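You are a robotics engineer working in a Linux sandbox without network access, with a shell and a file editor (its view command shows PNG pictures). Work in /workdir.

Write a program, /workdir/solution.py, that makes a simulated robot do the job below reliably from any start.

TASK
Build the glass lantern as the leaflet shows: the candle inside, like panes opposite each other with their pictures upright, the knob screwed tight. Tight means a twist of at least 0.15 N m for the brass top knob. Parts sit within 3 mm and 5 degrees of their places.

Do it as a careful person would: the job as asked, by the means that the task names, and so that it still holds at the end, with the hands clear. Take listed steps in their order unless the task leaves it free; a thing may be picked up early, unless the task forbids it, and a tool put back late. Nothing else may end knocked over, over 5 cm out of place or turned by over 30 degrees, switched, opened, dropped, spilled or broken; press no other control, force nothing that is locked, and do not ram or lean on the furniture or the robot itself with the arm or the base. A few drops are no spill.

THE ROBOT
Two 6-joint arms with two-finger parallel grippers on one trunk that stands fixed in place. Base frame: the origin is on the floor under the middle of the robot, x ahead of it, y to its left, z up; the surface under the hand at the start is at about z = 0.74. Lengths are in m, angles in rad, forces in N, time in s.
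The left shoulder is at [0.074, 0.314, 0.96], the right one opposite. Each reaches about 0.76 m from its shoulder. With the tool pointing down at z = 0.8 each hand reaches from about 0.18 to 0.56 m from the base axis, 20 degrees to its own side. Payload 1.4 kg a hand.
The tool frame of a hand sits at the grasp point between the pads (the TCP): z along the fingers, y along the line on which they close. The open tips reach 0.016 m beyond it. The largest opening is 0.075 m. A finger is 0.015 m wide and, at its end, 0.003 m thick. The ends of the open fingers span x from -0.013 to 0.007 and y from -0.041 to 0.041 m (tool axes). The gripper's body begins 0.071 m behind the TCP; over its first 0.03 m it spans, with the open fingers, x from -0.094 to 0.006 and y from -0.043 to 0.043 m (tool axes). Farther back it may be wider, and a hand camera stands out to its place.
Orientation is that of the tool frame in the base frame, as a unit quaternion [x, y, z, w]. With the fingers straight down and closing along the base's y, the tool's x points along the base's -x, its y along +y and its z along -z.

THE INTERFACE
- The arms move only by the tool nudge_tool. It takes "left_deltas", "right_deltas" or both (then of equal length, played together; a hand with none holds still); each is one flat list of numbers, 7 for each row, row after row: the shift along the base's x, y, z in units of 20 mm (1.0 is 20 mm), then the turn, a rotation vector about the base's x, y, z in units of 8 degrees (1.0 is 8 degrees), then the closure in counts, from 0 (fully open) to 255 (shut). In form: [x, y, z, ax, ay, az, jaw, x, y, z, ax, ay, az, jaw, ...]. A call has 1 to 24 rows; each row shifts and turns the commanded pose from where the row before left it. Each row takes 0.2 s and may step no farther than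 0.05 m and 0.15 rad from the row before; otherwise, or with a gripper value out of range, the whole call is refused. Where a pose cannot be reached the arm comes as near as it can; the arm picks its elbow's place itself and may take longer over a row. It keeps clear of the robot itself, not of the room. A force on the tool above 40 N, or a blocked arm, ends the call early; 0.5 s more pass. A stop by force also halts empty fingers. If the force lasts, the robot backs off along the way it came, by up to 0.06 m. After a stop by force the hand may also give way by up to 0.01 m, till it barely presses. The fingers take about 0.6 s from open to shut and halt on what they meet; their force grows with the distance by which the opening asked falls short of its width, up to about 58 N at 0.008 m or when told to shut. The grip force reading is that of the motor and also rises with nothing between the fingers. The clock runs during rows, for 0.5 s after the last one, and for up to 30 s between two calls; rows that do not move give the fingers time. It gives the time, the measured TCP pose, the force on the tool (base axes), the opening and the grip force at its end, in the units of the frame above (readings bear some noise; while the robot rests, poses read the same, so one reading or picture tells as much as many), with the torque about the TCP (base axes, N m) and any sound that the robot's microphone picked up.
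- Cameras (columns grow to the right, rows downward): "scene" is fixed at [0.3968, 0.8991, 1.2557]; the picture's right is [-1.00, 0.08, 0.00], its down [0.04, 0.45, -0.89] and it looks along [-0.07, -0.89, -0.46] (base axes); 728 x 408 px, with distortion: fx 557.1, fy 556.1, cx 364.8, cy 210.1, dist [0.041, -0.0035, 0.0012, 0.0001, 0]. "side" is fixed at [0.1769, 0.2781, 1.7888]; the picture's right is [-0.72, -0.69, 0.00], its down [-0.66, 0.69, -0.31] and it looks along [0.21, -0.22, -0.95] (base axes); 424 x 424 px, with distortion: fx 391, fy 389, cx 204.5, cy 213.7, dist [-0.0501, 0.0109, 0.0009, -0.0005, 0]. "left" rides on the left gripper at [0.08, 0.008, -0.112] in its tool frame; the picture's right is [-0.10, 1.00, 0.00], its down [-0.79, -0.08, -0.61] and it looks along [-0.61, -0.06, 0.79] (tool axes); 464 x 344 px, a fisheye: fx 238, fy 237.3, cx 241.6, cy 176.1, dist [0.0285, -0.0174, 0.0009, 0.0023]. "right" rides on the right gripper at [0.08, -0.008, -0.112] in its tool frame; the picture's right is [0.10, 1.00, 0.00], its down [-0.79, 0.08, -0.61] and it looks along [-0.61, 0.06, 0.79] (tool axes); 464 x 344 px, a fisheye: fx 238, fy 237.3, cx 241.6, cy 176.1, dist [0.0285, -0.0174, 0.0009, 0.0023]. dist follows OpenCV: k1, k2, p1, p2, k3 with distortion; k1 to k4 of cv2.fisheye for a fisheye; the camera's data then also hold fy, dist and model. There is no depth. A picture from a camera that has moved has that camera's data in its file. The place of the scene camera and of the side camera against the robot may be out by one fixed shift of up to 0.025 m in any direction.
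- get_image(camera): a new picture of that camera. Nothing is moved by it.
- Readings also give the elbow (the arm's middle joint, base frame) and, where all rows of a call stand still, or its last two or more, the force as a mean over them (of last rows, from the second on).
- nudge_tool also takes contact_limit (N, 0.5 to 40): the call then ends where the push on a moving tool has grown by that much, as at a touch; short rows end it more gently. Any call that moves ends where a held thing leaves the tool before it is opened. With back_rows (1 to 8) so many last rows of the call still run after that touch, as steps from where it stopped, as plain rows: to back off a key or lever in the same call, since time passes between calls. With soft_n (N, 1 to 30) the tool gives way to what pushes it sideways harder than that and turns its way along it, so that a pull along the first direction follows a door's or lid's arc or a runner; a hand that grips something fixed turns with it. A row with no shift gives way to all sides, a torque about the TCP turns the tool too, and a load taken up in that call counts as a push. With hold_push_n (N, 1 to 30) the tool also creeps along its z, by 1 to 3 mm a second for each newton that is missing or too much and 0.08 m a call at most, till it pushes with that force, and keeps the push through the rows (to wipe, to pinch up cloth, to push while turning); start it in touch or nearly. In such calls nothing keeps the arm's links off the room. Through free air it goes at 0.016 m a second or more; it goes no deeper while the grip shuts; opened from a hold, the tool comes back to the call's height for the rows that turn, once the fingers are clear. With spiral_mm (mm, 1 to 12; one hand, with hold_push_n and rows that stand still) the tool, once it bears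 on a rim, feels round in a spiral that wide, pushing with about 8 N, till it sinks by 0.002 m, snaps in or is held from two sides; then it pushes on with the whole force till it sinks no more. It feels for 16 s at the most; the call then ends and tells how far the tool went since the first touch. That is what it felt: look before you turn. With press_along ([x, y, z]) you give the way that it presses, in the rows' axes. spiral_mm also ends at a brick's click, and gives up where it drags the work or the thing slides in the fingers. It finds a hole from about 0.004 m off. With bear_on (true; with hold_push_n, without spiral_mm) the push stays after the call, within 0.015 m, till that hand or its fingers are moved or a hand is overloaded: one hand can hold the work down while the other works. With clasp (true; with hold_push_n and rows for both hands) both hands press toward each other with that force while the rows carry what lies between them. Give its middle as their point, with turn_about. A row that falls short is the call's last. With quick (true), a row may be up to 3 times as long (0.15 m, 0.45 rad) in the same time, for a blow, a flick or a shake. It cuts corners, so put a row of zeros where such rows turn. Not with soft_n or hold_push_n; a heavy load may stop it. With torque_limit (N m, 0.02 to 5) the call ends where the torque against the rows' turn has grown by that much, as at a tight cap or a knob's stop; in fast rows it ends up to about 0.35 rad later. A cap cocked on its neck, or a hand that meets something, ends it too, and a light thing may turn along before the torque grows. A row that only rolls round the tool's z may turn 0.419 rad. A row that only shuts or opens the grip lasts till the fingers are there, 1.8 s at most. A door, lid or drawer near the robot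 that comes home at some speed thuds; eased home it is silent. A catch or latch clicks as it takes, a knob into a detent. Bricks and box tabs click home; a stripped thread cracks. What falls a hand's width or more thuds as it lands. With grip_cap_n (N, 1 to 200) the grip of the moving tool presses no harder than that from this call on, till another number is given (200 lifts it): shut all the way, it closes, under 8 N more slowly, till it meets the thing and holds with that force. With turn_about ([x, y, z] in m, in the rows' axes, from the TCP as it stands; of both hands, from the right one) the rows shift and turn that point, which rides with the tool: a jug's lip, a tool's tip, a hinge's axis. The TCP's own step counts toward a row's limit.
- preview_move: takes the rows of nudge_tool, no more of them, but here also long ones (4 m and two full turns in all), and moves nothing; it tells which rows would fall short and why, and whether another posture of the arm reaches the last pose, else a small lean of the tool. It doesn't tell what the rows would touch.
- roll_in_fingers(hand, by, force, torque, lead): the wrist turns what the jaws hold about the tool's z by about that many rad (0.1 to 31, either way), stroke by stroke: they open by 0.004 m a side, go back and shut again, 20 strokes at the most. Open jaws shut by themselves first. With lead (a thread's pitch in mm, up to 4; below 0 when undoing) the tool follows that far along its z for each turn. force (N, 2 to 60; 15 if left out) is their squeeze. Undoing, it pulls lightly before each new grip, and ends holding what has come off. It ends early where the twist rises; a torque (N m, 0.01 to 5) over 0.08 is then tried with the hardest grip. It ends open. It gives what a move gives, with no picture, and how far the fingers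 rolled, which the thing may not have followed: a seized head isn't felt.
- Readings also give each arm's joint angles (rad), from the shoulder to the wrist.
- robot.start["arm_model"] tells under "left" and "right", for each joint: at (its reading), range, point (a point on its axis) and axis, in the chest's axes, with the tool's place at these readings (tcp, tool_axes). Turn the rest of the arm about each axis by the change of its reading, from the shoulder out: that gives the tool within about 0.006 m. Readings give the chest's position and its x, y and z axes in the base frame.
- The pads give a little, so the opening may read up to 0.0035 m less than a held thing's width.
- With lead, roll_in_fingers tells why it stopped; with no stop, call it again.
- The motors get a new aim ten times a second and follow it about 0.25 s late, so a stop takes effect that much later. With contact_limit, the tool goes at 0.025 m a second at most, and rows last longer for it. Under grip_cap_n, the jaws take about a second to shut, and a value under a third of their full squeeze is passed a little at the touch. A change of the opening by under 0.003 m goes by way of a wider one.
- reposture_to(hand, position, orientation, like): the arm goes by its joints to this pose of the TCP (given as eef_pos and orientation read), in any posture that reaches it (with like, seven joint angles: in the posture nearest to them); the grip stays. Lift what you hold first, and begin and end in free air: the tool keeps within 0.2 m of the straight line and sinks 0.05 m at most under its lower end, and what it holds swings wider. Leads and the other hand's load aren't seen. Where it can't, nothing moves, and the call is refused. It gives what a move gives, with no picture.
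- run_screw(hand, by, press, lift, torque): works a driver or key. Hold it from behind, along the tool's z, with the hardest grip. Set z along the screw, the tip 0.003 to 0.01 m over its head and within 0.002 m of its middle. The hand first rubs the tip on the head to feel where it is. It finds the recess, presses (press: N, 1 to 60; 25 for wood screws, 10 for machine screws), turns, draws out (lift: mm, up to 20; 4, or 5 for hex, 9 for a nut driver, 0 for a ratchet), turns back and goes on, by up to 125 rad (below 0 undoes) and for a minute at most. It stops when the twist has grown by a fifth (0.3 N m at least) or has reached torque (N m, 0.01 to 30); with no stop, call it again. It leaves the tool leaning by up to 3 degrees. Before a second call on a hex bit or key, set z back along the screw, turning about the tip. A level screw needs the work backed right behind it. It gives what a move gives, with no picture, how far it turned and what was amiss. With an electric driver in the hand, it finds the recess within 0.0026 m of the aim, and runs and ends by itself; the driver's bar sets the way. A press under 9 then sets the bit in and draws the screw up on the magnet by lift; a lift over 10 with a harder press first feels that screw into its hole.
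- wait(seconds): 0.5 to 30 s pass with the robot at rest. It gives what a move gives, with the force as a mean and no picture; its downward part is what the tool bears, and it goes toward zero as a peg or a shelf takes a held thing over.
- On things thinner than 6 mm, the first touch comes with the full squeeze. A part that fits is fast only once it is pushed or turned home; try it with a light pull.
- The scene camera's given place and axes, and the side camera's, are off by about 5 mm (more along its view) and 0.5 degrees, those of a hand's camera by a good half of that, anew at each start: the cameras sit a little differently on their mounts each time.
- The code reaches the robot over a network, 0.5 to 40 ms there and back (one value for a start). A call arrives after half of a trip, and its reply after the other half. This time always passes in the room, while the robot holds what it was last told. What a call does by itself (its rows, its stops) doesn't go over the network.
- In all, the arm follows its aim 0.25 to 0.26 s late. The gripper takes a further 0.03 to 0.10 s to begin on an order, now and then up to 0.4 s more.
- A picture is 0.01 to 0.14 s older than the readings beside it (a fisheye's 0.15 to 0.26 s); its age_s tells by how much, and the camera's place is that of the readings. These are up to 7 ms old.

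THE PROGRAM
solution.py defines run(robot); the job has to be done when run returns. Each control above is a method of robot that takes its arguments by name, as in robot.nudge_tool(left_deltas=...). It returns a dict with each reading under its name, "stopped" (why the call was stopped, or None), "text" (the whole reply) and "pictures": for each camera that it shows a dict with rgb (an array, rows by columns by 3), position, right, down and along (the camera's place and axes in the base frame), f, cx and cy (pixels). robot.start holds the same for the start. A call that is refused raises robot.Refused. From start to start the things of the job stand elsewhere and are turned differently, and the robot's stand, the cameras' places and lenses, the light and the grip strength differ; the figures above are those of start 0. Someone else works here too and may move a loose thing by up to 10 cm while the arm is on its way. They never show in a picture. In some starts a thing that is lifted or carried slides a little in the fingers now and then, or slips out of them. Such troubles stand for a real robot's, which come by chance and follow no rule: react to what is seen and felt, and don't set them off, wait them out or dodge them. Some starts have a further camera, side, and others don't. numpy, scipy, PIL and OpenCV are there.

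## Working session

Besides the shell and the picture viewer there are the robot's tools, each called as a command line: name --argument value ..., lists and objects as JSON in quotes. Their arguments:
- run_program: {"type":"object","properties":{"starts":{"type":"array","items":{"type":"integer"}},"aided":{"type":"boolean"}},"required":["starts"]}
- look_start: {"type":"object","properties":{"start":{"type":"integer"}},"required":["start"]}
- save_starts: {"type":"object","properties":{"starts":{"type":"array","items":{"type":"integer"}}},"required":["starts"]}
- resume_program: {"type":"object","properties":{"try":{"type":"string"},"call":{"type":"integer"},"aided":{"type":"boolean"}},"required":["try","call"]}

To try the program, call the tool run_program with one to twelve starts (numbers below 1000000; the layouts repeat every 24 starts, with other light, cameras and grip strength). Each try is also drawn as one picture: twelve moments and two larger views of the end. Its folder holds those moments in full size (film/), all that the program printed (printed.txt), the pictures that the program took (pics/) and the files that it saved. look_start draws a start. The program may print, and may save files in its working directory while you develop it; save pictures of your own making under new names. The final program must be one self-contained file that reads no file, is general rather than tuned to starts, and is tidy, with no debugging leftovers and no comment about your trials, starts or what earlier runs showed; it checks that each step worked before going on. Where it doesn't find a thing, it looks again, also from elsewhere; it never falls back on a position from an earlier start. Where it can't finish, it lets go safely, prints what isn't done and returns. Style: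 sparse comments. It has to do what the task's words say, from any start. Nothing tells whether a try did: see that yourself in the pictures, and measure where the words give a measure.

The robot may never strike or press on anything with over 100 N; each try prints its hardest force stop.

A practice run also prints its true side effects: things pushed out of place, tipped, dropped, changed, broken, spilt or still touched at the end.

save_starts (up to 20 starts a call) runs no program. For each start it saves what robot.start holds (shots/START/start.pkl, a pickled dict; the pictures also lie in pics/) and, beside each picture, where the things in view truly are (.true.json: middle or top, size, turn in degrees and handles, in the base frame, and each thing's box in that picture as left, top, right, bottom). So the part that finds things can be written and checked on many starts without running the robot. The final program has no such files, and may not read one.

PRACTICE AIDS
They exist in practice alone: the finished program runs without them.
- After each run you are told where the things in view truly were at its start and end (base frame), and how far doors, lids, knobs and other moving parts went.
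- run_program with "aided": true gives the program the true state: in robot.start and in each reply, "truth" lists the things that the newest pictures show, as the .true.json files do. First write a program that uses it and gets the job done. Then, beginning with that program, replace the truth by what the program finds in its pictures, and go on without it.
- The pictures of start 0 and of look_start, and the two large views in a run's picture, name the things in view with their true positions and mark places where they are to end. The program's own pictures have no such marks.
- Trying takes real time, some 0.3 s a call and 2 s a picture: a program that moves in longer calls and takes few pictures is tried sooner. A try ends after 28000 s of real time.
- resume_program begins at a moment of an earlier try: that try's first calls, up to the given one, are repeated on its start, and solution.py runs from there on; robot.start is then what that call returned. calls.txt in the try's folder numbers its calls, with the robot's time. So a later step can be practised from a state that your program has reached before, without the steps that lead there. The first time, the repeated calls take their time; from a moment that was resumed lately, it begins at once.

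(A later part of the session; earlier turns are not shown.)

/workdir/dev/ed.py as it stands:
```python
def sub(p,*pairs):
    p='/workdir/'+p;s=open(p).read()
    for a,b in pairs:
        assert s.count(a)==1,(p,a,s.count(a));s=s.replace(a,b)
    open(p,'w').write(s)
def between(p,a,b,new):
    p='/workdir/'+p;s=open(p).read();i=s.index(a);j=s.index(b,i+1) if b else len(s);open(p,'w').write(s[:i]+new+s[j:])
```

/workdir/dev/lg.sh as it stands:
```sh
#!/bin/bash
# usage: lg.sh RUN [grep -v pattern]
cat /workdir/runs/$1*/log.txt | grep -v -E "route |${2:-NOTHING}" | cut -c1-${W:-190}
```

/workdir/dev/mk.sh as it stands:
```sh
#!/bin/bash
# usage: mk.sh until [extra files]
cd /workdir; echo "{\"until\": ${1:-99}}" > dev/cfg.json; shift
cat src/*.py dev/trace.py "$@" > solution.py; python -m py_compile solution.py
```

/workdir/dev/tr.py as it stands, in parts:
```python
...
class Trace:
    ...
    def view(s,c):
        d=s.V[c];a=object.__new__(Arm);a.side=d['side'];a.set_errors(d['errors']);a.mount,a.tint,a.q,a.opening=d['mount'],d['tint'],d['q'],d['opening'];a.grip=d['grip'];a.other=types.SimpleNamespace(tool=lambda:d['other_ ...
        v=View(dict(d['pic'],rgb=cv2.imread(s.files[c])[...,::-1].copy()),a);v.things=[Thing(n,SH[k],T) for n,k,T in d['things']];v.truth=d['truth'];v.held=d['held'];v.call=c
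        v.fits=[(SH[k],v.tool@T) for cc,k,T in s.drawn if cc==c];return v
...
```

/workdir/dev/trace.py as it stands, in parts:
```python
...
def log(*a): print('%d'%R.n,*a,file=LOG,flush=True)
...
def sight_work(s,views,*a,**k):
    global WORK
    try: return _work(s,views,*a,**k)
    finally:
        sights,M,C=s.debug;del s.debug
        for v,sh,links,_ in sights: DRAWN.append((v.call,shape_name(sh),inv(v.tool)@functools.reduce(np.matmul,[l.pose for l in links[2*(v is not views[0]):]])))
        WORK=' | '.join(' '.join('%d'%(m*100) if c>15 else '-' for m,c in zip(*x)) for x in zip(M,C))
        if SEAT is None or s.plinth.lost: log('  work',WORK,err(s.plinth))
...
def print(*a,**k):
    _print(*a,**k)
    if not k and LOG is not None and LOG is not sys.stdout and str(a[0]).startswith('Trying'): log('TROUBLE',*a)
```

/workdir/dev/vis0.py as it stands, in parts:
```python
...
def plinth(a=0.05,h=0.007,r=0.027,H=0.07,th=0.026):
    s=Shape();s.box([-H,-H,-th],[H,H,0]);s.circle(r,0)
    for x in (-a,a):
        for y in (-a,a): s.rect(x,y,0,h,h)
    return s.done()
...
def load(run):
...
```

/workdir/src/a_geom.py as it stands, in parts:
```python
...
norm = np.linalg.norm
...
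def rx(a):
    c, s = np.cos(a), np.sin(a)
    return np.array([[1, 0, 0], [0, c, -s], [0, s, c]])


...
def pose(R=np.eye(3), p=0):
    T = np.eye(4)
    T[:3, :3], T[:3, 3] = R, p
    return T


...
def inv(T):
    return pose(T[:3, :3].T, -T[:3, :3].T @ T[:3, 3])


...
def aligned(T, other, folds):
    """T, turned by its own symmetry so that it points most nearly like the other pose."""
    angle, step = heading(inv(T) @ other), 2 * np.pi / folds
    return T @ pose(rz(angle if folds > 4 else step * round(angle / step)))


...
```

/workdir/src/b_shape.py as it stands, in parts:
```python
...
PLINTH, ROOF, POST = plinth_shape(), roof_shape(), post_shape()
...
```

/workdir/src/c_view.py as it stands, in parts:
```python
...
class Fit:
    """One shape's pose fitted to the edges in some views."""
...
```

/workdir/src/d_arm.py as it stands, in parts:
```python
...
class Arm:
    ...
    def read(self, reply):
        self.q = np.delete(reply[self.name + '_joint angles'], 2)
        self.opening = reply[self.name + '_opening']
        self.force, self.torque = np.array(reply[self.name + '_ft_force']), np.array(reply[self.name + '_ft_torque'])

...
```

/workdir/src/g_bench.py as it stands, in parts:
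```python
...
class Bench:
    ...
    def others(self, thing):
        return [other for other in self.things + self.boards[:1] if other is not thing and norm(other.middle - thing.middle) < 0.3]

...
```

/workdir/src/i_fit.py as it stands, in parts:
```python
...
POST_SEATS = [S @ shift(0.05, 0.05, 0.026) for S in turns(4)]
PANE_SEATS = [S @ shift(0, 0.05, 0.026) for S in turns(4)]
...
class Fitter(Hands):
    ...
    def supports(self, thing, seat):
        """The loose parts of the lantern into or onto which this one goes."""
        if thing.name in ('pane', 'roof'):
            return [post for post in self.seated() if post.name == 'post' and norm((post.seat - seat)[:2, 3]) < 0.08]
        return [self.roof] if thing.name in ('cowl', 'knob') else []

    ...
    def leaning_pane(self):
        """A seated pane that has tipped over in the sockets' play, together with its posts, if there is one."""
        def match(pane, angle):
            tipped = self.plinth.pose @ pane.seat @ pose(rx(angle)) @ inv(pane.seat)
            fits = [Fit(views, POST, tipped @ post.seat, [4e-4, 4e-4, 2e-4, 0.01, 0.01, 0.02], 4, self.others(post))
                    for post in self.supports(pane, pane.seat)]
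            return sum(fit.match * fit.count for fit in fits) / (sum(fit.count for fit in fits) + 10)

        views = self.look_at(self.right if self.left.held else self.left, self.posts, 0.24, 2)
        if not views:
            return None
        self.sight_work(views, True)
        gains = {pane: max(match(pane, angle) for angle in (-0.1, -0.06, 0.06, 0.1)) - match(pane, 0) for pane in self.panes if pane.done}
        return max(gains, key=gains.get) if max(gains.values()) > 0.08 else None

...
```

resume_program --try "031_start52" --call 425 --aided true

```text
start 52: the program ran to its end; ended at 813 s after 110 calls; force stops 0; side effects: none; picture: runs/035_start52/film.png
truly, at the start (base frame, m): lantern plinth middle [0.438, 0.148, 0.753], turned 141.0 degrees; grooved post middle [0.3, 0.36, 0.818], turned -88.0 degrees; grooved post middle [0.364, 0.362, 0.818], turned -88.0 degrees; grooved post middle [0.428, 0.365, 0.818], turned -88.0 degrees; grooved post middle [0.492, 0.367, 0.818], turned -88.0 degrees; sand dollar pane middle [0.363, 0.483, 0.805], turned -88.0 degrees; starfish pane middle [0.299, 0.48, 0.805], turned -88.0 degrees; starfish pane middle [0.427, 0.485, 0.805], turned -88.0 degrees; sand dollar pane middle [0.491, 0.487, 0.805], turned -88.0 degrees; brass candle cup middle [0.266, 0.127, 0.752], turned -178.0 degrees; stub candle middle [0.318, -0.088, 0.77], turned -151.0 degrees; lantern roof middle [0.478, -0.055, 0.781], turned -144.0 degrees; copper cowl middle [0.407, -0.269, 0.76], turned 87.0 degrees; brass top knob middle [0.376, -0.201, 0.766], turned -43.0 degrees; pane board middle [0.393, 0.443, 0.749], turned -88.0 degrees; roof board middle [0.398, -0.18, 0.746], turned -90.0 degrees
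truly, at the end (base frame, m): lantern plinth middle [0.31, 0.134, 0.753], turned -180.0 degrees; grooved post middle [0.259, 0.184, 0.826], turned -90.0 degrees; grooved post middle [0.26, 0.083, 0.826], turned -180.0 degrees; grooved post middle [0.36, 0.084, 0.826], turned -180.0 degrees; grooved post middle [0.359, 0.184, 0.826], turned -89.0 degrees; sand dollar pane middle [0.31, 0.083, 0.825], turned -180.0 degrees; starfish pane middle [0.359, 0.134, 0.825], turned 90.0 degrees; starfish pane middle [0.26, 0.134, 0.825], turned 91.0 degrees; sand dollar pane middle [0.309, 0.183, 0.825], turned -180.0 degrees; brass candle cup middle [0.309, 0.134, 0.766], turned -163.0 degrees; lantern roof middle [0.309, 0.134, 0.915], turned -90.0 degrees; copper cowl middle [0.407, -0.269, 0.76], turned 87.0 degrees; brass top knob middle [0.381, -0.13, 0.766], turned -43.0 degrees; pane board middle [0.393, 0.443, 0.749], turned -88.0 degrees; roof board middle [0.398, -0.18, 0.746], turned -90.0 degrees; leaflet middle [0.74, 0.11, 0.873], turned -96.0 degrees
FAILED 13 StopIteration()
```

```bash
cd /workdir; dev/lg.sh 035 | grep -v "slide" | head -60
```

```text
425 RESUMED /workdir/runs/031_start52/state11.pkl 0.0
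433   work 70 83 30 29 75 | 85 64 40 70 34 err[0.7 0.3 0.8] t1/0
433   leaning None 3.1s true [0, 6, 6, 0]
433  pick pane left cost 0.91 pitch -10 lean 0
436   resight pane True m0.91 f0.84 n115 err[1.5 1.1 -1.3] t5/5 0.0s
446  insert pane
451   work 79 90 60 72 78 | 86 73 69 57 63 off[0.2 -2.1 147.9][-0.7 -0.5 0.2] rel[-2.9 1.0 1.7] t1 m87 n158 g[-15.3 -0.3 96.5][0.3 -9.5 0.1]
455   work 82 88 62 70 84 | 88 75 68 58 66 off[-0.2 -1.3 136.9][-0.1 -0.3 -0.2] rel[-2.6 0.5 1.6] t1 m86 n170 g[-15.7 -0.3 97.2][0.3 -9.5 -0.0]
459   work 82 88 64 68 69 | 90 73 64 58 67 off[0.0 0.7 135.3][0.3 0.1 0.0] rel[-2.4 0.2 1.0] t1 m87 n170 g[-15.9 -0.2 97.4][0.2 -9.6 0.1]
462   work 82 90 64 70 68 | 86 87 72 59 64 off[0.2 0.3 125.4][-0.2 -0.4 0.0] rel[-2.1 0.4 1.0] t1 m82 n166 g[-15.9 -0.2 97.4][0.2 -9.6 0.1]
465   work 82 88 62 72 70 | 88 82 74 58 64 off[1.3 0.4 115.1][-0.0 -0.5 0.2] rel[-1.5 0.9 0.5] t1 m84 n159 g[-16.5 -0.4 97.6][0.2 -9.7 -0.4]
468   work 88 90 69 62 62 | 88 82 73 58 53 off[-0.5 -1.0 60.3][-0.0 0.4 -0.2] rel[-1.2 0.1 0.9] t1 m80 n100 g[-16.9 -0.2 97.8][0.3 -9.7 -0.0]
471   work 90 90 65 67 - | 89 64 72 57 51 off[-0.1 -1.8 28.1][-0.2 -0.2 -0.5] rel[-0.1 0.6 1.6] t1 m77 n66 g[-16.9 -0.2 97.8][0.3 -9.7 -0.0]
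474   work 90 90 73 78 - | 82 63 81 60 39 off[-0.1 -2.0 0.7][-0.3 -0.2 -0.3] rel[-0.4 -0.1 1.3] t1 m71 n27 g[-16.9 -0.2 97.8][0.3 -9.7 -0.0]
474  inserted [-0.7 -0.4 0.7][-0.3 -0.2 -0.2] F [-0.8  0.   4.8]
478   work 89 89 77 63 65 | 87 57 82 57 48 err[1.1 0.3 0.7] t1/0
478   misfit pane m0.57 n26 [0.0 -0.3 -0.9][-0.4 0.1 -0.0] true [-0.3 -0.3 -0.5] t0
478 STEP 11 done; resume at call 476 clock 721 cpu 9
483   work 76 56 70 61 64 | 93 82 91 56 65 err[0.3 0.2 1.9] t1/0
483   leaning 1 2.3s true [0, 6, 6, 0]
499   work 77 42 49 47 62 | 94 78 78 41 68 err[0.8 1.6 -1.7] t1/0
499   leaning None 3.3s true [0, 0, 0, 0]
499  pick roof right cost 1.08 pitch -20 lean 0
502   resight roof True m0.91 f0.88 n389 err[0.8 -0.9 0.2] t7/7 0.1s
504   resight roof True m0.87 f0.87 n344 err[0.9 -1.3 0.1] t7/7 0.1s
511  insert roof
516   work - - 77 65 - | 71 73 41 46 86 off[1.4 -2.2 21.3][-0.1 0.7 -0.2] rel[0.4 0.2 0.2] t1 m65 n493 g[-6.4 0.2 31.3][0.3 -20.0 0.0]
525   work - - 79 64 - | 74 75 38 42 86 off[-0.5 -0.5 16.4][-0.2 -0.2 0.2] rel[0.9 0.9 -0.6] t0 m67 n480 g[-6.2 0.2 31.0][0.3 -19.7 0.0]
528   work - - 78 65 - | 81 72 35 - 85 off[0.0 1.1 2.3][1.1 -0.1 0.3] rel[0.4 0.4 -0.7] t1 m68 n481 g[-5.9 0.6 30.3][-0.6 -19.4 -0.1]
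531   work - - 81 64 - | 80 68 34 - 85 off[0.4 0.9 1.2][-0.0 -0.5 -0.3] rel[0.6 0.5 0.2] t1 m74 n502 g[-5.9 0.6 30.3][-0.6 -19.4 -0.1]
531  inserted [-0.4 1.2 1.2][-0.0 -0.5 -0.3] F [3.5 4.8 1.7]
535   work - - 77 62 - | 80 77 37 - 94 err[1.4 -1.2 -0.2] t1/0
535   misfit roof m0.73 n561 [0.2 0.6 0.2][0.4 -0.5 -0.2] true [-0.3 -1.3 0.0] t0
535 STEP 12 done; resume at call 533 clock 813 cpu 11
535 Traceback (most recent call last):
  File "solution.py", line 2085, in run
    r=B.build();B.withdraw();print('FAILED %d %s'%(k,r) if r else 'ended');log('END',r)
  File "solution.py", line 1906, in build
    self.attempt(step)
    ~~~~~~~~~~~~^^^^^^
  File "solution.py", line 2074, in attempt
    if k>=cfg['until']: raise StopIteration
                        ^^^^^^^^^^^^^^^^^^^
StopIteration
```

```bash
cd /workdir; export OMP_NUM_THREADS=1; cat > /tmp/q.py <<'EOF'
import sys;sys.argv=['x']
exec(open('/workdir/dev/tr.py').read())
import re
def check(run,call):
    t=Trace(run);cs=[c for c in sorted(t.V) if c<=call][-2:];vs=[t.view(c) for c in cs]
    B=object.__new__(Builder);B.things=[x for x in vs[0].things if x.name not in('rack','board')];B.boards=[x for x in vs[0].things if x.name in('rack','board')]
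    g=lambda n:[x for x in B.things if x.name==n];B.plinth,B.roof,B.cowl=g('plinth')[0],g('roof')[0],g('cowl')[0];B.posts,B.panes=g('post'),g('pane')
    for x in B.posts+B.panes:
        r=inv(B.plinth.pose)@x.pose
        for s in POST_SEATS if x.name=='post' else PANE_SEATS:
            if norm((r-s)[:3,3])<.005: x.seat=aligned(s,r,x.shape.folds);x.done=True
    B.sight_work(vs,True);o=[]
    for pane in B.panes:
        if not pane.done: continue
        ms=[]
        for angle in(-.1,-.06,0,.06,.1):
            tipped=B.plinth.pose@pane.seat@pose(rx(angle))@inv(pane.seat)
            fits=[Fit(vs,POST,tipped@p.seat,SP,RE,B.others(p)) for p in B.supports(pane,pane.seat)]
            ms.append(sum(f.match*f.count for f in fits)/(sum(f.count for f in fits)+10))
        o.append(' '.join('%d'%(100*m) for m in ms))
    print(run,cs,' | '.join(o))
for SP,RE in(([4e-4,4e-4,2e-4,.01,.01,.02],4),([.001,.001,5e-4,.006,.006,.02],4)):
  for run in('035','032_start52','032_start53'):
    for l in open(glob.glob(f'/workdir/runs/{run}*')[0]+'/log.txt'):
        if 'leaning' in l: check(run,int(l.split()[0]))
EOF
python /tmp/q.py; python dev/tr.py 035 a 2 2 0 $(python - <<'EOF'
import pickle
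V=pickle.load(open('/workdir/runs/035_start52/trace.pkl','rb'))[0];c=[v['call'] for v in V]
print(*[x for x in c if x<=433][-2:],*[x for x in c if x<=483][-2:])
EOF
)
```

```text
035 [430, 433] 22 37 51 49 22 | 26 30 37 48 47 | 35 50 51 52 38
035 [481, 483] 33 37 43 53 38 | 32 31 41 71 67 | 39 49 60 64 54 | 56 63 65 25 21
035 [497, 499] 35 52 49 34 33 | 29 29 55 57 33 | 41 55 65 64 46 | 26 62 62 60 22
032_start52 [354, 356] 40 70 77 63 37
032_start52 [409, 411] 24 51 59 46 24 | 26 26 47 41 20
032_start52 [456, 458] 29 61 68 55 30 | 29 52 62 52 27 | 36 49 50 32 33
032_start52 [506, 509] 29 43 54 41 28 | 28 44 45 38 29 | 29 38 52 42 30 | 32 43 63 64 41
032_start53 [391, 393] 36 61 69 58 35
032_start53 [440, 442] 34 64 70 58 38 | 29 66 68 66 30
032_start53 [492, 494] 33 65 71 58 35 | 29 66 68 55 30 | 37 58 71 65 34
032_start53 [547, 550] 22 38 50 40 28 | 29 43 42 33 29 | 25 33 36 37 24 | 29 32 42 44 21
035 [430, 433] 22 32 50 48 21 | 26 30 38 51 50 | 35 38 55 52 40
035 [481, 483] 33 36 42 53 38 | 34 35 41 72 66 | 40 47 60 61 51 | 49 62 65 26 22
035 [497, 499] 34 51 49 34 33 | 31 31 56 53 32 | 41 54 66 68 47 | 27 59 62 56 24
032_start52 [354, 356] 40 69 77 62 36
032_start52 [409, 411] 23 51 58 51 27 | 27 23 46 40 24
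032_start52 [456, 458] 30 59 67 55 30 | 28 49 61 51 28 | 35 43 53 32 32
032_start52 [506, 509] 26 39 54 40 28 | 28 42 44 32 29 | 29 32 51 41 29 | 31 43 63 62 29
032_start53 [391, 393] 34 61 69 60 35
032_start53 [440, 442] 36 64 70 58 33 | 30 63 68 48 30
032_start53 [492, 494] 32 64 72 57 34 | 31 61 68 45 30 | 37 58 71 63 35
032_start53 [547, 550] 24 35 50 40 29 | 30 42 44 30 28 | 25 33 34 37 26 | 28 31 38 35 21
```

View /workdir/v/a.png

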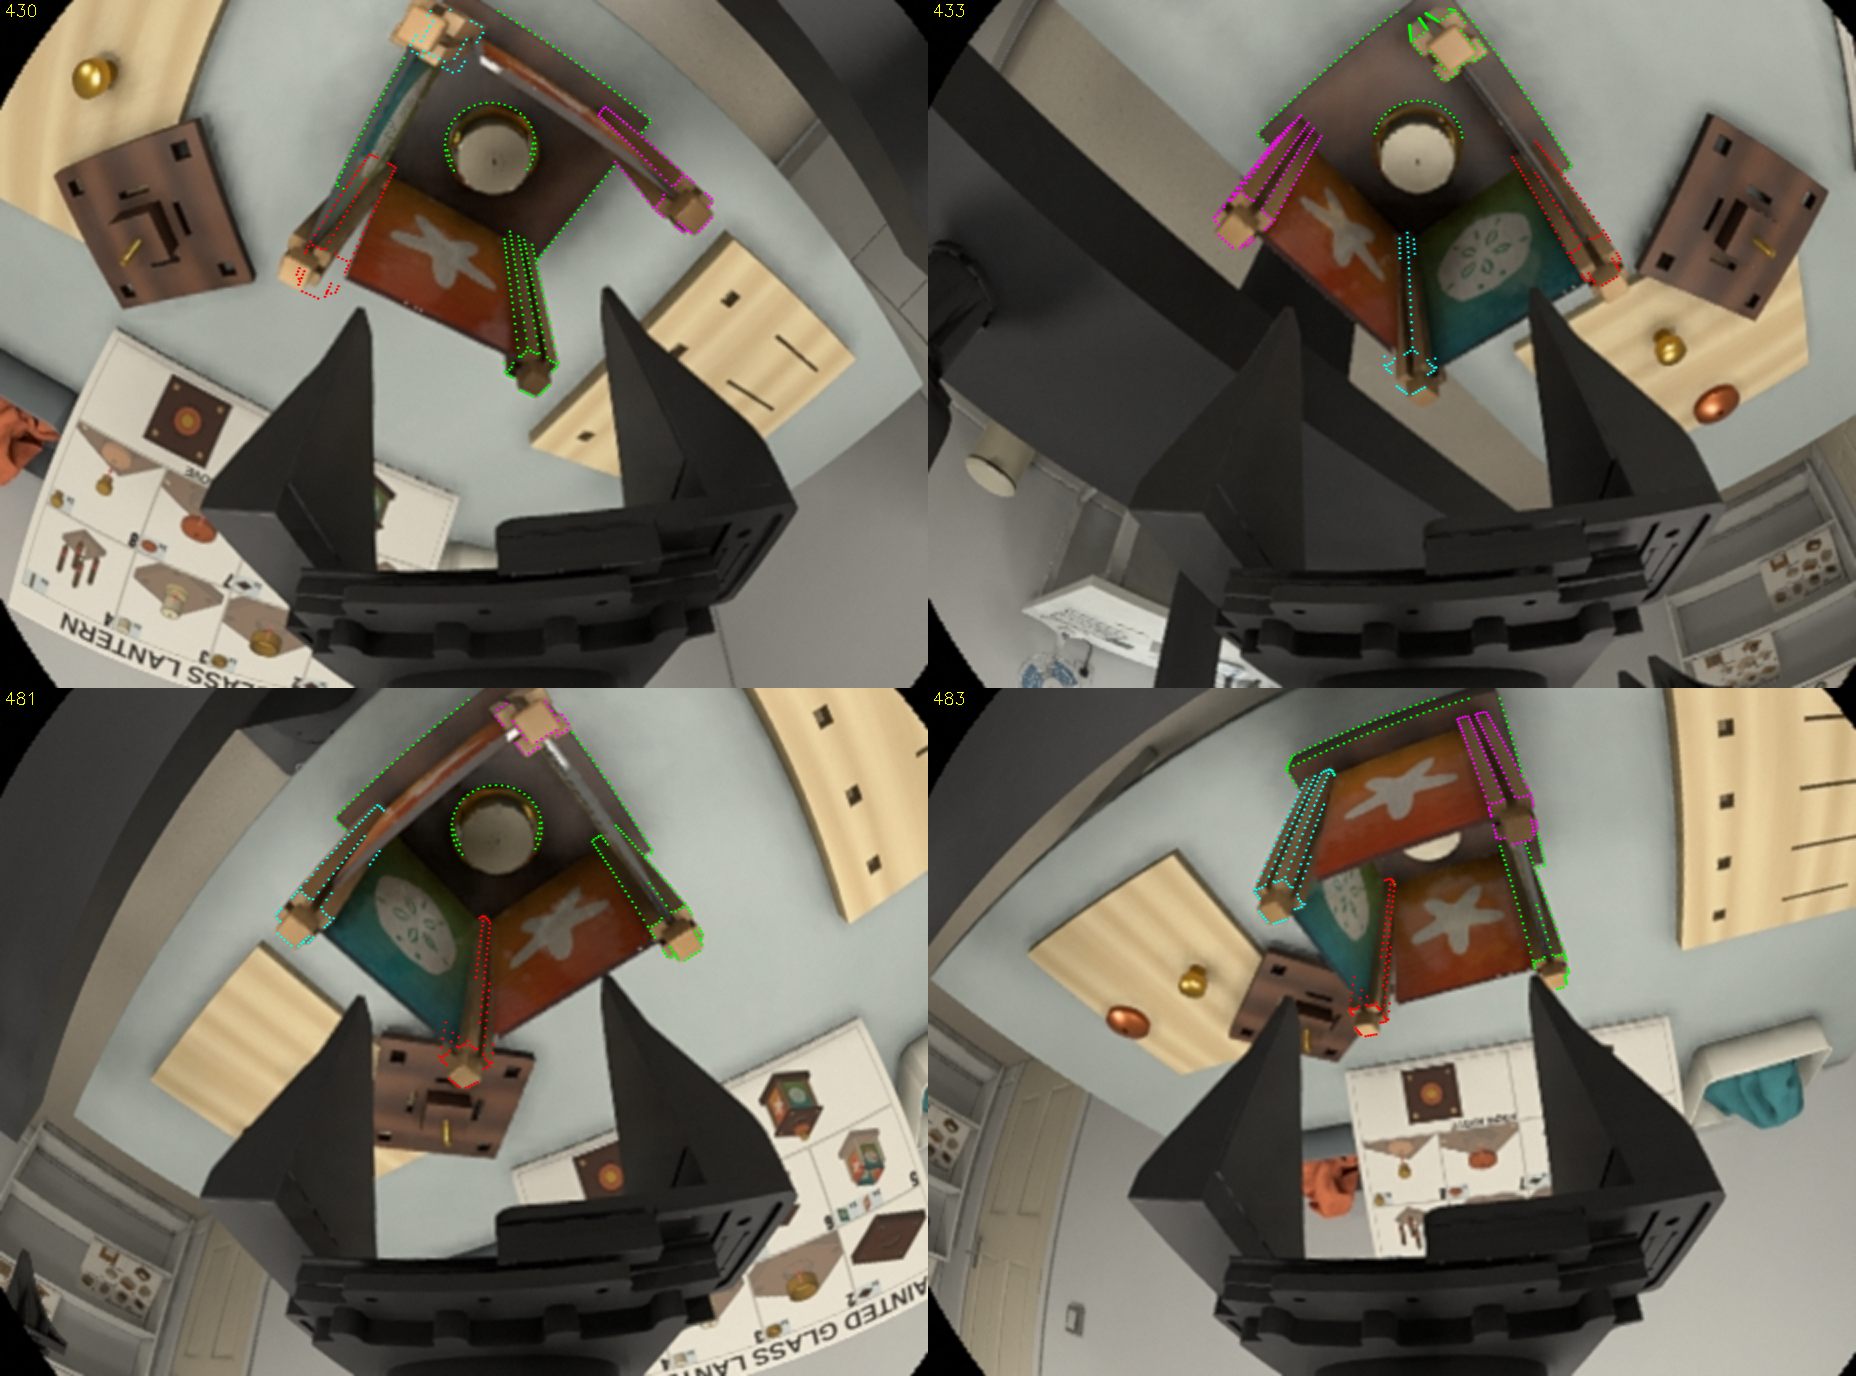

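```bash
cd /workdir; python - <<'EOF'
exec(open('/workdir/dev/ed.py').read())
sub('src/i_fit.py',("[4e-4, 4e-4, 2e-4, 0.01, 0.01, 0.02], 4, self.others(post))","[0.001, 0.001, 5e-4, 0.006, 0.006, 0.02], 4, self.others(post))"),
("(-0.1, -0.06, 0.06, 0.1)","(-0.1, -0.07, 0.07, 0.1)"),("max(gains.values()) > 0.08","max(gains.values()) > 0.05"))
EOF
dev/mk.sh 99
```

```text
(no output)
```

run_program --starts '[56,57,58,59,60,61,62,63]' --aided true

```text
start 56: the program ran to its end; ended at 386 s after 274 calls; force stops 0; side effects: none; picture: runs/036_start56/film.png
truly, at the start (base frame, m): lantern plinth middle [0.409, 0.143, 0.753], turned 132.0 degrees; grooved post middle [0.304, 0.343, 0.818], turned -86.0 degrees; grooved post middle [0.368, 0.347, 0.818], turned -86.0 degrees; grooved post middle [0.432, 0.351, 0.818], turned -86.0 degrees; grooved post middle [0.496, 0.355, 0.818], turned -86.0 degrees; sand dollar pane middle [0.363, 0.467, 0.805], turned -86.0 degrees; starfish pane middle [0.3, 0.463, 0.805], turned -86.0 degrees; starfish pane middle [0.427, 0.471, 0.805], turned -86.0 degrees; sand dollar pane middle [0.491, 0.475, 0.805], turned -86.0 degrees; brass candle cup middle [0.233, 0.22, 0.752], turned 40.0 degrees; stub candle middle [0.236, 0.051, 0.758], turned 133.0 degrees; lantern roof middle [0.502, -0.039, 0.778], turned -93.0 degrees; copper cowl middle [0.486, -0.286, 0.76], turned 165.0 degrees; brass top knob middle [0.232, -0.14, 0.754], turned -42.0 degrees; pane board middle [0.395, 0.429, 0.749], turned -86.0 degrees; roof board middle [0.404, -0.18, 0.746], turned -90.0 degrees
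truly, at the end (base frame, m): lantern plinth middle [0.354, 0.105, 0.753], turned 120.0 degrees; grooved post middle [0.372, 0.173, 0.826], turned -150.0 degrees; grooved post middle [0.285, 0.123, 0.826], turned -150.0 degrees; grooved post middle [0.432, 0.351, 0.818], turned -86.0 degrees; grooved post middle [0.496, 0.355, 0.818], turned -86.0 degrees; sand dollar pane middle [0.364, 0.467, 0.805], turned -86.0 degrees; starfish pane middle [0.3, 0.463, 0.805], turned -86.0 degrees; starfish pane middle [0.427, 0.471, 0.805], turned -86.0 degrees; sand dollar pane middle [0.491, 0.475, 0.805], turned -86.0 degrees; brass candle cup middle [0.354, 0.105, 0.766], turned 24.0 degrees; stub candle middle [0.354, 0.104, 0.776], turned 148.0 degrees; lantern roof middle [0.502, -0.039, 0.778], turned -93.0 degrees; copper cowl middle [0.486, -0.286, 0.76], turned 165.0 degrees; brass top knob middle [0.232, -0.14, 0.754], turned -42.0 degrees; pane board middle [0.395, 0.429, 0.749], turned -86.0 degrees; roof board middle [0.404, -0.18, 0.746], turned -90.0 degrees
Trying again: the post keeps moving.
Trying again: the post keeps moving.
Trying again: the post keeps moving.
FAILED 6 the post and all steps after it, as the post keeps moving

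start 57: the program ran to its end; ended at 1248 s after 724 calls; force stops 0; side effects: none; picture: runs/036_start57/film.png
truly, at the start (base frame, m): lantern plinth middle [0.475, 0.099, 0.753], turned 157.0 degrees; grooved post middle [0.302, 0.34, 0.818], turned -90.0 degrees; grooved post middle [0.366, 0.34, 0.818], turned -90.0 degrees; grooved post middle [0.43, 0.34, 0.818], turned -90.0 degrees; grooved post middle [0.494, 0.34, 0.818], turned -90.0 degrees; sand dollar pane middle [0.369, 0.46, 0.805], turned -90.0 degrees; starfish pane middle [0.305, 0.46, 0.805], turned -90.0 degrees; starfish pane middle [0.433, 0.46, 0.805], turned -90.0 degrees; sand dollar pane middle [0.497, 0.46, 0.805], turned -90.0 degrees; brass candle cup middle [0.288, -0.007, 0.752], turned -176.0 degrees; stub candle middle [0.23, -0.124, 0.758], turned 94.0 degrees; lantern roof middle [0.448, -0.14, 0.781], turned -90.0 degrees; copper cowl middle [0.544, -0.288, 0.757], turned 79.0 degrees; brass top knob middle [0.562, -0.194, 0.754], turned 12.0 degrees; roof board middle [0.398, -0.18, 0.746], turned -90.0 degrees; pane board middle [0.398, 0.42, 0.749], turned -90.0 degrees
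truly, at the end (base frame, m): lantern plinth middle [0.295, 0.133, 0.753], turned 120.0 degrees; grooved post middle [0.314, 0.201, 0.826], turned -151.0 degrees; grooved post middle [0.227, 0.152, 0.826], turned -151.0 degrees; grooved post middle [0.276, 0.065, 0.826], turned -151.0 degrees; grooved post middle [0.363, 0.113, 0.826], turned -151.0 degrees; sand dollar pane middle [0.271, 0.176, 0.825], turned -151.0 degrees; starfish pane middle [0.339, 0.156, 0.825], turned 119.0 degrees; starfish pane middle [0.251, 0.108, 0.825], turned 119.0 degrees; sand dollar pane middle [0.319, 0.089, 0.825], turned -151.0 degrees; brass candle cup middle [0.295, 0.133, 0.766], turned -161.0 degrees; stub candle middle [0.293, 0.134, 0.776], turned 124.0 degrees; lantern roof middle [0.295, 0.133, 0.915], turned -61.0 degrees; copper cowl middle [0.295, 0.132, 0.926], turned 138.0 degrees; brass top knob middle [0.295, 0.133, 0.948], turned -145.0 degrees; pane board middle [0.398, 0.42, 0.749], turned -90.0 degrees; roof board middle [0.398, -0.18, 0.746], turned -90.0 degrees
ended

start 58: the program ran to its end; ended at 987 s after 721 calls; force stops 0; side effects: lantern pane0 is still touched; picture: runs/036_start58/film.png
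truly, at the start (base frame, m): lantern plinth middle [0.493, 0.102, 0.753], turned 147.0 degrees; grooved post middle [0.352, 0.29, 0.818], turned -90.0 degrees; grooved post middle [0.416, 0.29, 0.818], turned -90.0 degrees; grooved post middle [0.48, 0.29, 0.818], turned -90.0 degrees; grooved post middle [0.544, 0.29, 0.818], turned -90.0 degrees; sand dollar pane middle [0.419, 0.41, 0.805], turned -90.0 degrees; starfish pane middle [0.355, 0.41, 0.805], turned -90.0 degrees; starfish pane middle [0.483, 0.41, 0.805], turned -90.0 degrees; sand dollar pane middle [0.547, 0.41, 0.805], turned -90.0 degrees; brass candle cup middle [0.471, -0.302, 0.764], turned -23.0 degrees; stub candle middle [0.334, -0.027, 0.758], turned -13.0 degrees; lantern roof middle [0.508, -0.097, 0.78], turned 73.0 degrees; copper cowl middle [0.386, -0.354, 0.759], turned -95.0 degrees; brass top knob middle [0.601, -0.284, 0.754], turned 67.0 degrees; pane board middle [0.448, 0.37, 0.749], turned -90.0 degrees; roof board middle [0.448, -0.23, 0.746], turned -90.0 degrees
truly, at the end (base frame, m): lantern plinth middle [0.339, 0.12, 0.753], turned 120.0 degrees; grooved post middle [0.351, 0.185, 0.827], turned -150.0 degrees; grooved post middle [0.27, 0.138, 0.826], turned -150.0 degrees; grooved post middle [0.32, 0.052, 0.826], turned -150.0 degrees; grooved post middle [0.407, 0.102, 0.826], turned -152.0 degrees; sand dollar pane middle [0.368, 0.43, 0.81], turned -89.0 degrees; starfish pane middle [0.384, 0.15, 0.825], turned 119.0 degrees; starfish pane middle [0.442, 0.427, 0.805], turned -89.0 degrees; sand dollar pane middle [0.506, 0.429, 0.805], turned -89.0 degrees; brass candle cup middle [0.339, 0.121, 0.766], turned 127.0 degrees; stub candle middle [0.339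, 0.121, 0.776], turned 17.0 degrees; lantern roof middle [0.508, -0.097, 0.78], turned 73.0 degrees; copper cowl middle [0.386, -0.354, 0.759], turned -95.0 degrees; brass top knob middle [0.601, -0.284, 0.754], turned 67.0 degrees; pane board middle [0.406, 0.386, 0.749], turned -89.0 degrees; roof board middle [0.448, -0.23, 0.746], turned -90.0 degrees
Trying again: the post has moved.
Trying again: the pane would not go in.
Trying again: the pane would not go in.
Trying again: the pane would not go in.
The left hand is not clear: the pane is not where it was put.
FAILED 9 the pane and all steps after it, as the pane would not go in

start 59: the program ran to its end; ended at 1280 s after 745 calls; force stops 0; side effects: none; picture: runs/036_start59/film.png
truly, at the start (base frame, m): lantern plinth middle [0.351, 0.065, 0.753], turned -20.0 degrees; grooved post middle [0.355, 0.259, 0.818], turned -86.0 degrees; grooved post middle [0.419, 0.263, 0.818], turned -86.0 degrees; grooved post middle [0.483, 0.267, 0.818], turned -86.0 degrees; grooved post middle [0.547, 0.272, 0.818], turned -86.0 degrees; sand dollar pane middle [0.414, 0.383, 0.805], turned -86.0 degrees; starfish pane middle [0.351, 0.379, 0.805], turned -86.0 degrees; starfish pane middle [0.478, 0.387, 0.805], turned -86.0 degrees; sand dollar pane middle [0.542, 0.392, 0.805], turned -86.0 degrees; brass candle cup middle [0.414, -0.123, 0.752], turned -64.0 degrees; stub candle middle [0.389, -0.42, 0.764], turned 164.0 degrees; lantern roof middle [0.371, -0.277, 0.781], turned -50.0 degrees; copper cowl middle [0.572, -0.23, 0.76], turned 178.0 degrees; brass top knob middle [0.577, -0.427, 0.754], turned 110.0 degrees; pane board middle [0.446, 0.345, 0.749], turned -86.0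 degrees; roof board middle [0.448, -0.28, 0.746], turned -90.0 degrees
truly, at the end (base frame, m): lantern plinth middle [0.353, 0.104, 0.753], turned -60.0 degrees; grooved post middle [0.373, 0.172, 0.826], turned -151.0 degrees; grooved post middle [0.285, 0.123, 0.826], turned -151.0 degrees; grooved post middle [0.334, 0.036, 0.826], turned -150.0 degrees; grooved post middle [0.421, 0.085, 0.826], turned -151.0 degrees; sand dollar pane middle [0.329, 0.148, 0.825], turned -151.0 degrees; starfish pane middle [0.397, 0.128, 0.825], turned 119.0 degrees; starfish pane middle [0.309, 0.08, 0.825], turned 119.0 degrees; sand dollar pane middle [0.377, 0.06, 0.825], turned -152.0 degrees; brass candle cup middle [0.353, 0.104, 0.766], turned 56.0 degrees; stub candle middle [0.355, 0.105, 0.776], turned 48.0 degrees; lantern roof middle [0.353, 0.104, 0.915], turned -61.0 degrees; copper cowl middle [0.354, 0.104, 0.926], turned -141.0 degrees; brass top knob middle [0.353, 0.104, 0.948], turned -61.0 degrees; pane board middle [0.446, 0.345, 0.749], turned -86.0 degrees; roof board middle [0.448, -0.28, 0.746], turned -90.0 degrees
Trying again: the knob slipped out of the fingers.
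ended

start 60: the program ran to its end; ended at 405 s after 285 calls; force stops 0; side effects: none; picture: runs/036_start60/film.png
truly, at the start (base frame, m): lantern plinth middle [0.443, -0.008, 0.753], turned -136.0 degrees; grooved post middle [0.302, 0.187, 0.818], turned -90.0 degrees; grooved post middle [0.366, 0.187, 0.818], turned -90.0 degrees; grooved post middle [0.43, 0.188, 0.818], turned -90.0 degrees; grooved post middle [0.494, 0.188, 0.818], turned -90.0 degrees; sand dollar pane middle [0.368, 0.307, 0.805], turned -90.0 degrees; starfish pane middle [0.304, 0.307, 0.805], turned -90.0 degrees; starfish pane middle [0.432, 0.308, 0.805], turned -90.0 degrees; sand dollar pane middle [0.496, 0.308, 0.805], turned -90.0 degrees; brass candle cup middle [0.286, -0.436, 0.764], turned -66.0 degrees; stub candle middle [0.419, -0.497, 0.758], turned 81.0 degrees; lantern roof middle [0.433, -0.232, 0.781], turned 161.0 degrees; copper cowl middle [0.268, -0.339, 0.76], turned -100.0 degrees; brass top knob middle [0.475, -0.404, 0.766], turned 143.0 degrees; roof board middle [0.396, -0.324, 0.746], turned -88.0 degrees; pane board middle [0.397, 0.267, 0.749], turned -90.0 degrees
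truly, at the end (base frame, m): lantern plinth middle [0.31, 0.03, 0.753], turned 165.0 degrees; grooved post middle [0.275, 0.091, 0.826], turned -105.0 degrees; grooved post middle [0.249, -0.005, 0.826], turned 165.0 degrees; grooved post middle [0.43, 0.188, 0.818], turned -90.0 degrees; grooved post middle [0.494, 0.188, 0.818], turned -90.0 degrees; sand dollar pane middle [0.369, 0.307, 0.805], turned -90.0 degrees; starfish pane middle [0.305, 0.307, 0.805], turned -90.0 degrees; starfish pane middle [0.433, 0.308, 0.805], turned -90.0 degrees; sand dollar pane middle [0.497, 0.308, 0.805], turned -90.0 degrees; brass candle cup middle [0.31, 0.03, 0.766], turned -7.0 degrees; stub candle middle [0.311, 0.029, 0.776], turned 156.0 degrees; lantern roof middle [0.433, -0.232, 0.781], turned 161.0 degrees; copper cowl middle [0.268, -0.339, 0.76], turned -100.0 degrees; brass top knob middle [0.475, -0.404, 0.766], turned 143.0 degrees; roof board middle [0.396, -0.324, 0.746], turned -88.0 degrees; pane board middle [0.397, 0.267, 0.749], turned -90.0 degrees
Trying again: the post keeps moving.
Trying again: the post keeps moving.
Trying again: the post keeps moving.
FAILED 6 the post and all steps after it, as the post keeps moving

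start 61: the program ran to its end; ended at 1309 s after 819 calls; force stops 0; side effects: none; picture: runs/036_start61/film.png
truly, at the start (base frame, m): lantern plinth middle [0.511, -0.003, 0.753], turned 32.0 degrees; grooved post middle [0.402, 0.19, 0.818], turned -90.0 degrees; grooved post middle [0.466, 0.19, 0.818], turned -90.0 degrees; grooved post middle [0.53, 0.19, 0.818], turned -90.0 degrees; grooved post middle [0.594, 0.19, 0.818], turned -90.0 degrees; sand dollar pane middle [0.469, 0.31, 0.805], turned -90.0 degrees; starfish pane middle [0.405, 0.31, 0.805], turned -90.0 degrees; starfish pane middle [0.533, 0.31, 0.805], turned -90.0 degrees; sand dollar pane middle [0.597, 0.31, 0.805], turned -90.0 degrees; brass candle cup middle [0.347, -0.11, 0.752], turned 173.0 degrees; stub candle middle [0.509, -0.286, 0.77], turned 28.0 degrees; lantern roof middle [0.626, -0.425, 0.781], turned 16.0 degrees; copper cowl middle [0.536, -0.169, 0.748], turned 167.0 degrees; brass top knob middle [0.354, -0.184, 0.754], turned 155.0 degrees; roof board middle [0.498, -0.33, 0.746], turned -90.0 degrees; pane board middle [0.498, 0.27, 0.749], turned -90.0 degrees
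truly, at the end (base frame, m): lantern plinth middle [0.386, 0.031, 0.753], turned 105.0 degrees; grooved post middle [0.421, 0.092, 0.826], turned -76.0 degrees; grooved post middle [0.324, 0.066, 0.826], turned -165.0 degrees; grooved post middle [0.35, -0.031, 0.826], turned -165.0 degrees; grooved post middle [0.447, -0.005, 0.826], turned -165.0 degrees; sand dollar pane middle [0.434, 0.044, 0.825], turned 105.0 degrees; starfish pane middle [0.372, 0.08, 0.825], turned -165.0 degrees; starfish pane middle [0.398, -0.018, 0.825], turned -165.0 degrees; sand dollar pane middle [0.336, 0.018, 0.825], turned 105.0 degrees; brass candle cup middle [0.385, 0.031, 0.766], turned -127.0 degrees; stub candle middle [0.385, 0.033, 0.776], turned 149.0 degrees; lantern roof middle [0.386, 0.031, 0.915], turned 15.0 degrees; copper cowl middle [0.387, 0.031, 0.926], turned 151.0 degrees; brass top knob middle [0.386, 0.031, 0.952], turned 69.0 degrees; roof board middle [0.498, -0.33, 0.746], turned -90.0 degrees; pane board middle [0.498, 0.27, 0.749], turned -90.0 degrees
Trying again: the knob does not show between the fingers.
Trying again: the knob does not show between the fingers.
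Trying again: the knob does not show between the fingers.
FAILED 14 the knob and all steps after it, as the knob does not show between the fingers

start 62: the program ran to its end; ended at 1260 s after 735 calls; force stops 0; side effects: none; picture: runs/036_start62/film.png
truly, at the start (base frame, m): lantern plinth middle [0.409, 0.011, 0.753], turned 71.0 degrees; grooved post middle [0.352, 0.29, 0.818], turned -90.0 degrees; grooved post middle [0.416, 0.29, 0.818], turned -90.0 degrees; grooved post middle [0.48, 0.29, 0.818], turned -90.0 degrees; grooved post middle [0.544, 0.29, 0.818], turned -90.0 degrees; sand dollar pane middle [0.419, 0.41, 0.805], turned -90.0 degrees; starfish pane middle [0.355, 0.41, 0.805], turned -90.0 degrees; starfish pane middle [0.483, 0.41, 0.805], turned -90.0 degrees; sand dollar pane middle [0.547, 0.41, 0.805], turned -90.0 degrees; brass candle cup middle [0.512, -0.373, 0.758], turned -178.0 degrees; stub candle middle [0.543, -0.053, 0.758], turned -34.0 degrees; lantern roof middle [0.567, -0.173, 0.781], turned 180.0 degrees; copper cowl middle [0.353, -0.16, 0.76], turned 85.0 degrees; brass top knob middle [0.429, -0.289, 0.766], turned -64.0 degrees; pane board middle [0.448, 0.37, 0.749], turned -90.0 degrees; roof board middle [0.448, -0.23, 0.746], turned -90.0 degrees
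truly, at the end (base frame, m): lantern plinth middle [0.326, 0.134, 0.753], turned 120.0 degrees; grooved post middle [0.345, 0.202, 0.826], turned -151.0 degrees; grooved post middle [0.258, 0.153, 0.826], turned -151.0 degrees; grooved post middle [0.307, 0.066, 0.826], turned -61.0 degrees; grooved post middle [0.394, 0.115, 0.826], turned -151.0 degrees; sand dollar pane middle [0.302, 0.178, 0.825], turned -151.0 degrees; starfish pane middle [0.37, 0.158, 0.825], turned 119.0 degrees; starfish pane middle [0.282, 0.11, 0.825], turned 119.0 degrees; sand dollar pane middle [0.35, 0.09, 0.825], turned -151.0 degrees; brass candle cup middle [0.325, 0.134, 0.766], turned 27.0 degrees; stub candle middle [0.326, 0.133, 0.776], turned -5.0 degrees; lantern roof middle [0.326, 0.134, 0.915], turned -151.0 degrees; copper cowl middle [0.326, 0.133, 0.926], turned 112.0 degrees; brass top knob middle [0.326, 0.134, 0.948], turned -150.0 degrees; pane board middle [0.448, 0.37, 0.749], turned -90.0 degrees; roof board middle [0.448, -0.23, 0.746], turned -90.0 degrees
Trying again: the cup is not where it was.
ended

start 63: the program ran to its end; ended at 1169 s after 683 calls; force stops 0; side effects: none; picture: runs/036_start63/film.png
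truly, at the start (base frame, m): lantern plinth middle [0.477, 0.137, 0.753], turned 29.0 degrees; grooved post middle [0.3, 0.34, 0.818], turned -89.0 degrees; grooved post middle [0.363, 0.341, 0.818], turned -89.0 degrees; grooved post middle [0.427, 0.343, 0.818], turned -89.0 degrees; grooved post middle [0.491, 0.344, 0.818], turned -89.0 degrees; sand dollar pane middle [0.364, 0.462, 0.805], turned -89.0 degrees; starfish pane middle [0.3, 0.46, 0.805], turned -89.0 degrees; starfish pane middle [0.428, 0.463, 0.805], turned -89.0 degrees; sand dollar pane middle [0.492, 0.464, 0.805], turned -89.0 degrees; brass candle cup middle [0.468, -0.133, 0.764], turned -179.0 degrees; stub candle middle [0.297, 0.133, 0.758], turned -164.0 degrees; lantern roof middle [0.307, -0.292, 0.781], turned -133.0 degrees; copper cowl middle [0.457, -0.335, 0.748], turned 76.0 degrees; brass top knob middle [0.578, -0.164, 0.754], turned 68.0 degrees; pane board middle [0.394, 0.422, 0.749], turned -89.0 degrees; roof board middle [0.398, -0.18, 0.746], turned -90.0 degrees
truly, at the end (base frame, m): lantern plinth middle [0.338, 0.124, 0.753], turned 30.0 degrees; grooved post middle [0.356, 0.193, 0.826], turned -151.0 degrees; grooved post middle [0.269, 0.142, 0.826], turned -150.0 degrees; grooved post middle [0.32, 0.055, 0.826], turned -150.0 degrees; grooved post middle [0.406, 0.106, 0.826], turned -151.0 degrees; sand dollar pane middle [0.38, 0.15, 0.825], turned 120.0 degrees; starfish pane middle [0.312, 0.167, 0.825], turned -150.0 degrees; starfish pane middle [0.362, 0.08, 0.825], turned -150.0 degrees; sand dollar pane middle [0.294, 0.099, 0.825], turned 120.0 degrees; stub candle middle [0.339, 0.122, 0.776], turned -151.0 degrees; lantern roof middle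 [0.309, -0.288, 0.781], turned -133.0 degrees; copper cowl middle [0.457, -0.335, 0.748], turned 76.0 degrees; brass top knob middle [0.578, -0.164, 0.754], turned 68.0 degrees; pane board middle [0.394, 0.422, 0.749], turned -89.0 degrees; roof board middle [0.398, -0.18, 0.746], turned -90.0 degrees
Trying again: the plinth is not where it was.
Trying again: the post has moved.
Trying again: the post has moved.
Trying again: the post has moved.
FAILED 12 the roof and all steps after it, as the post has moved
```

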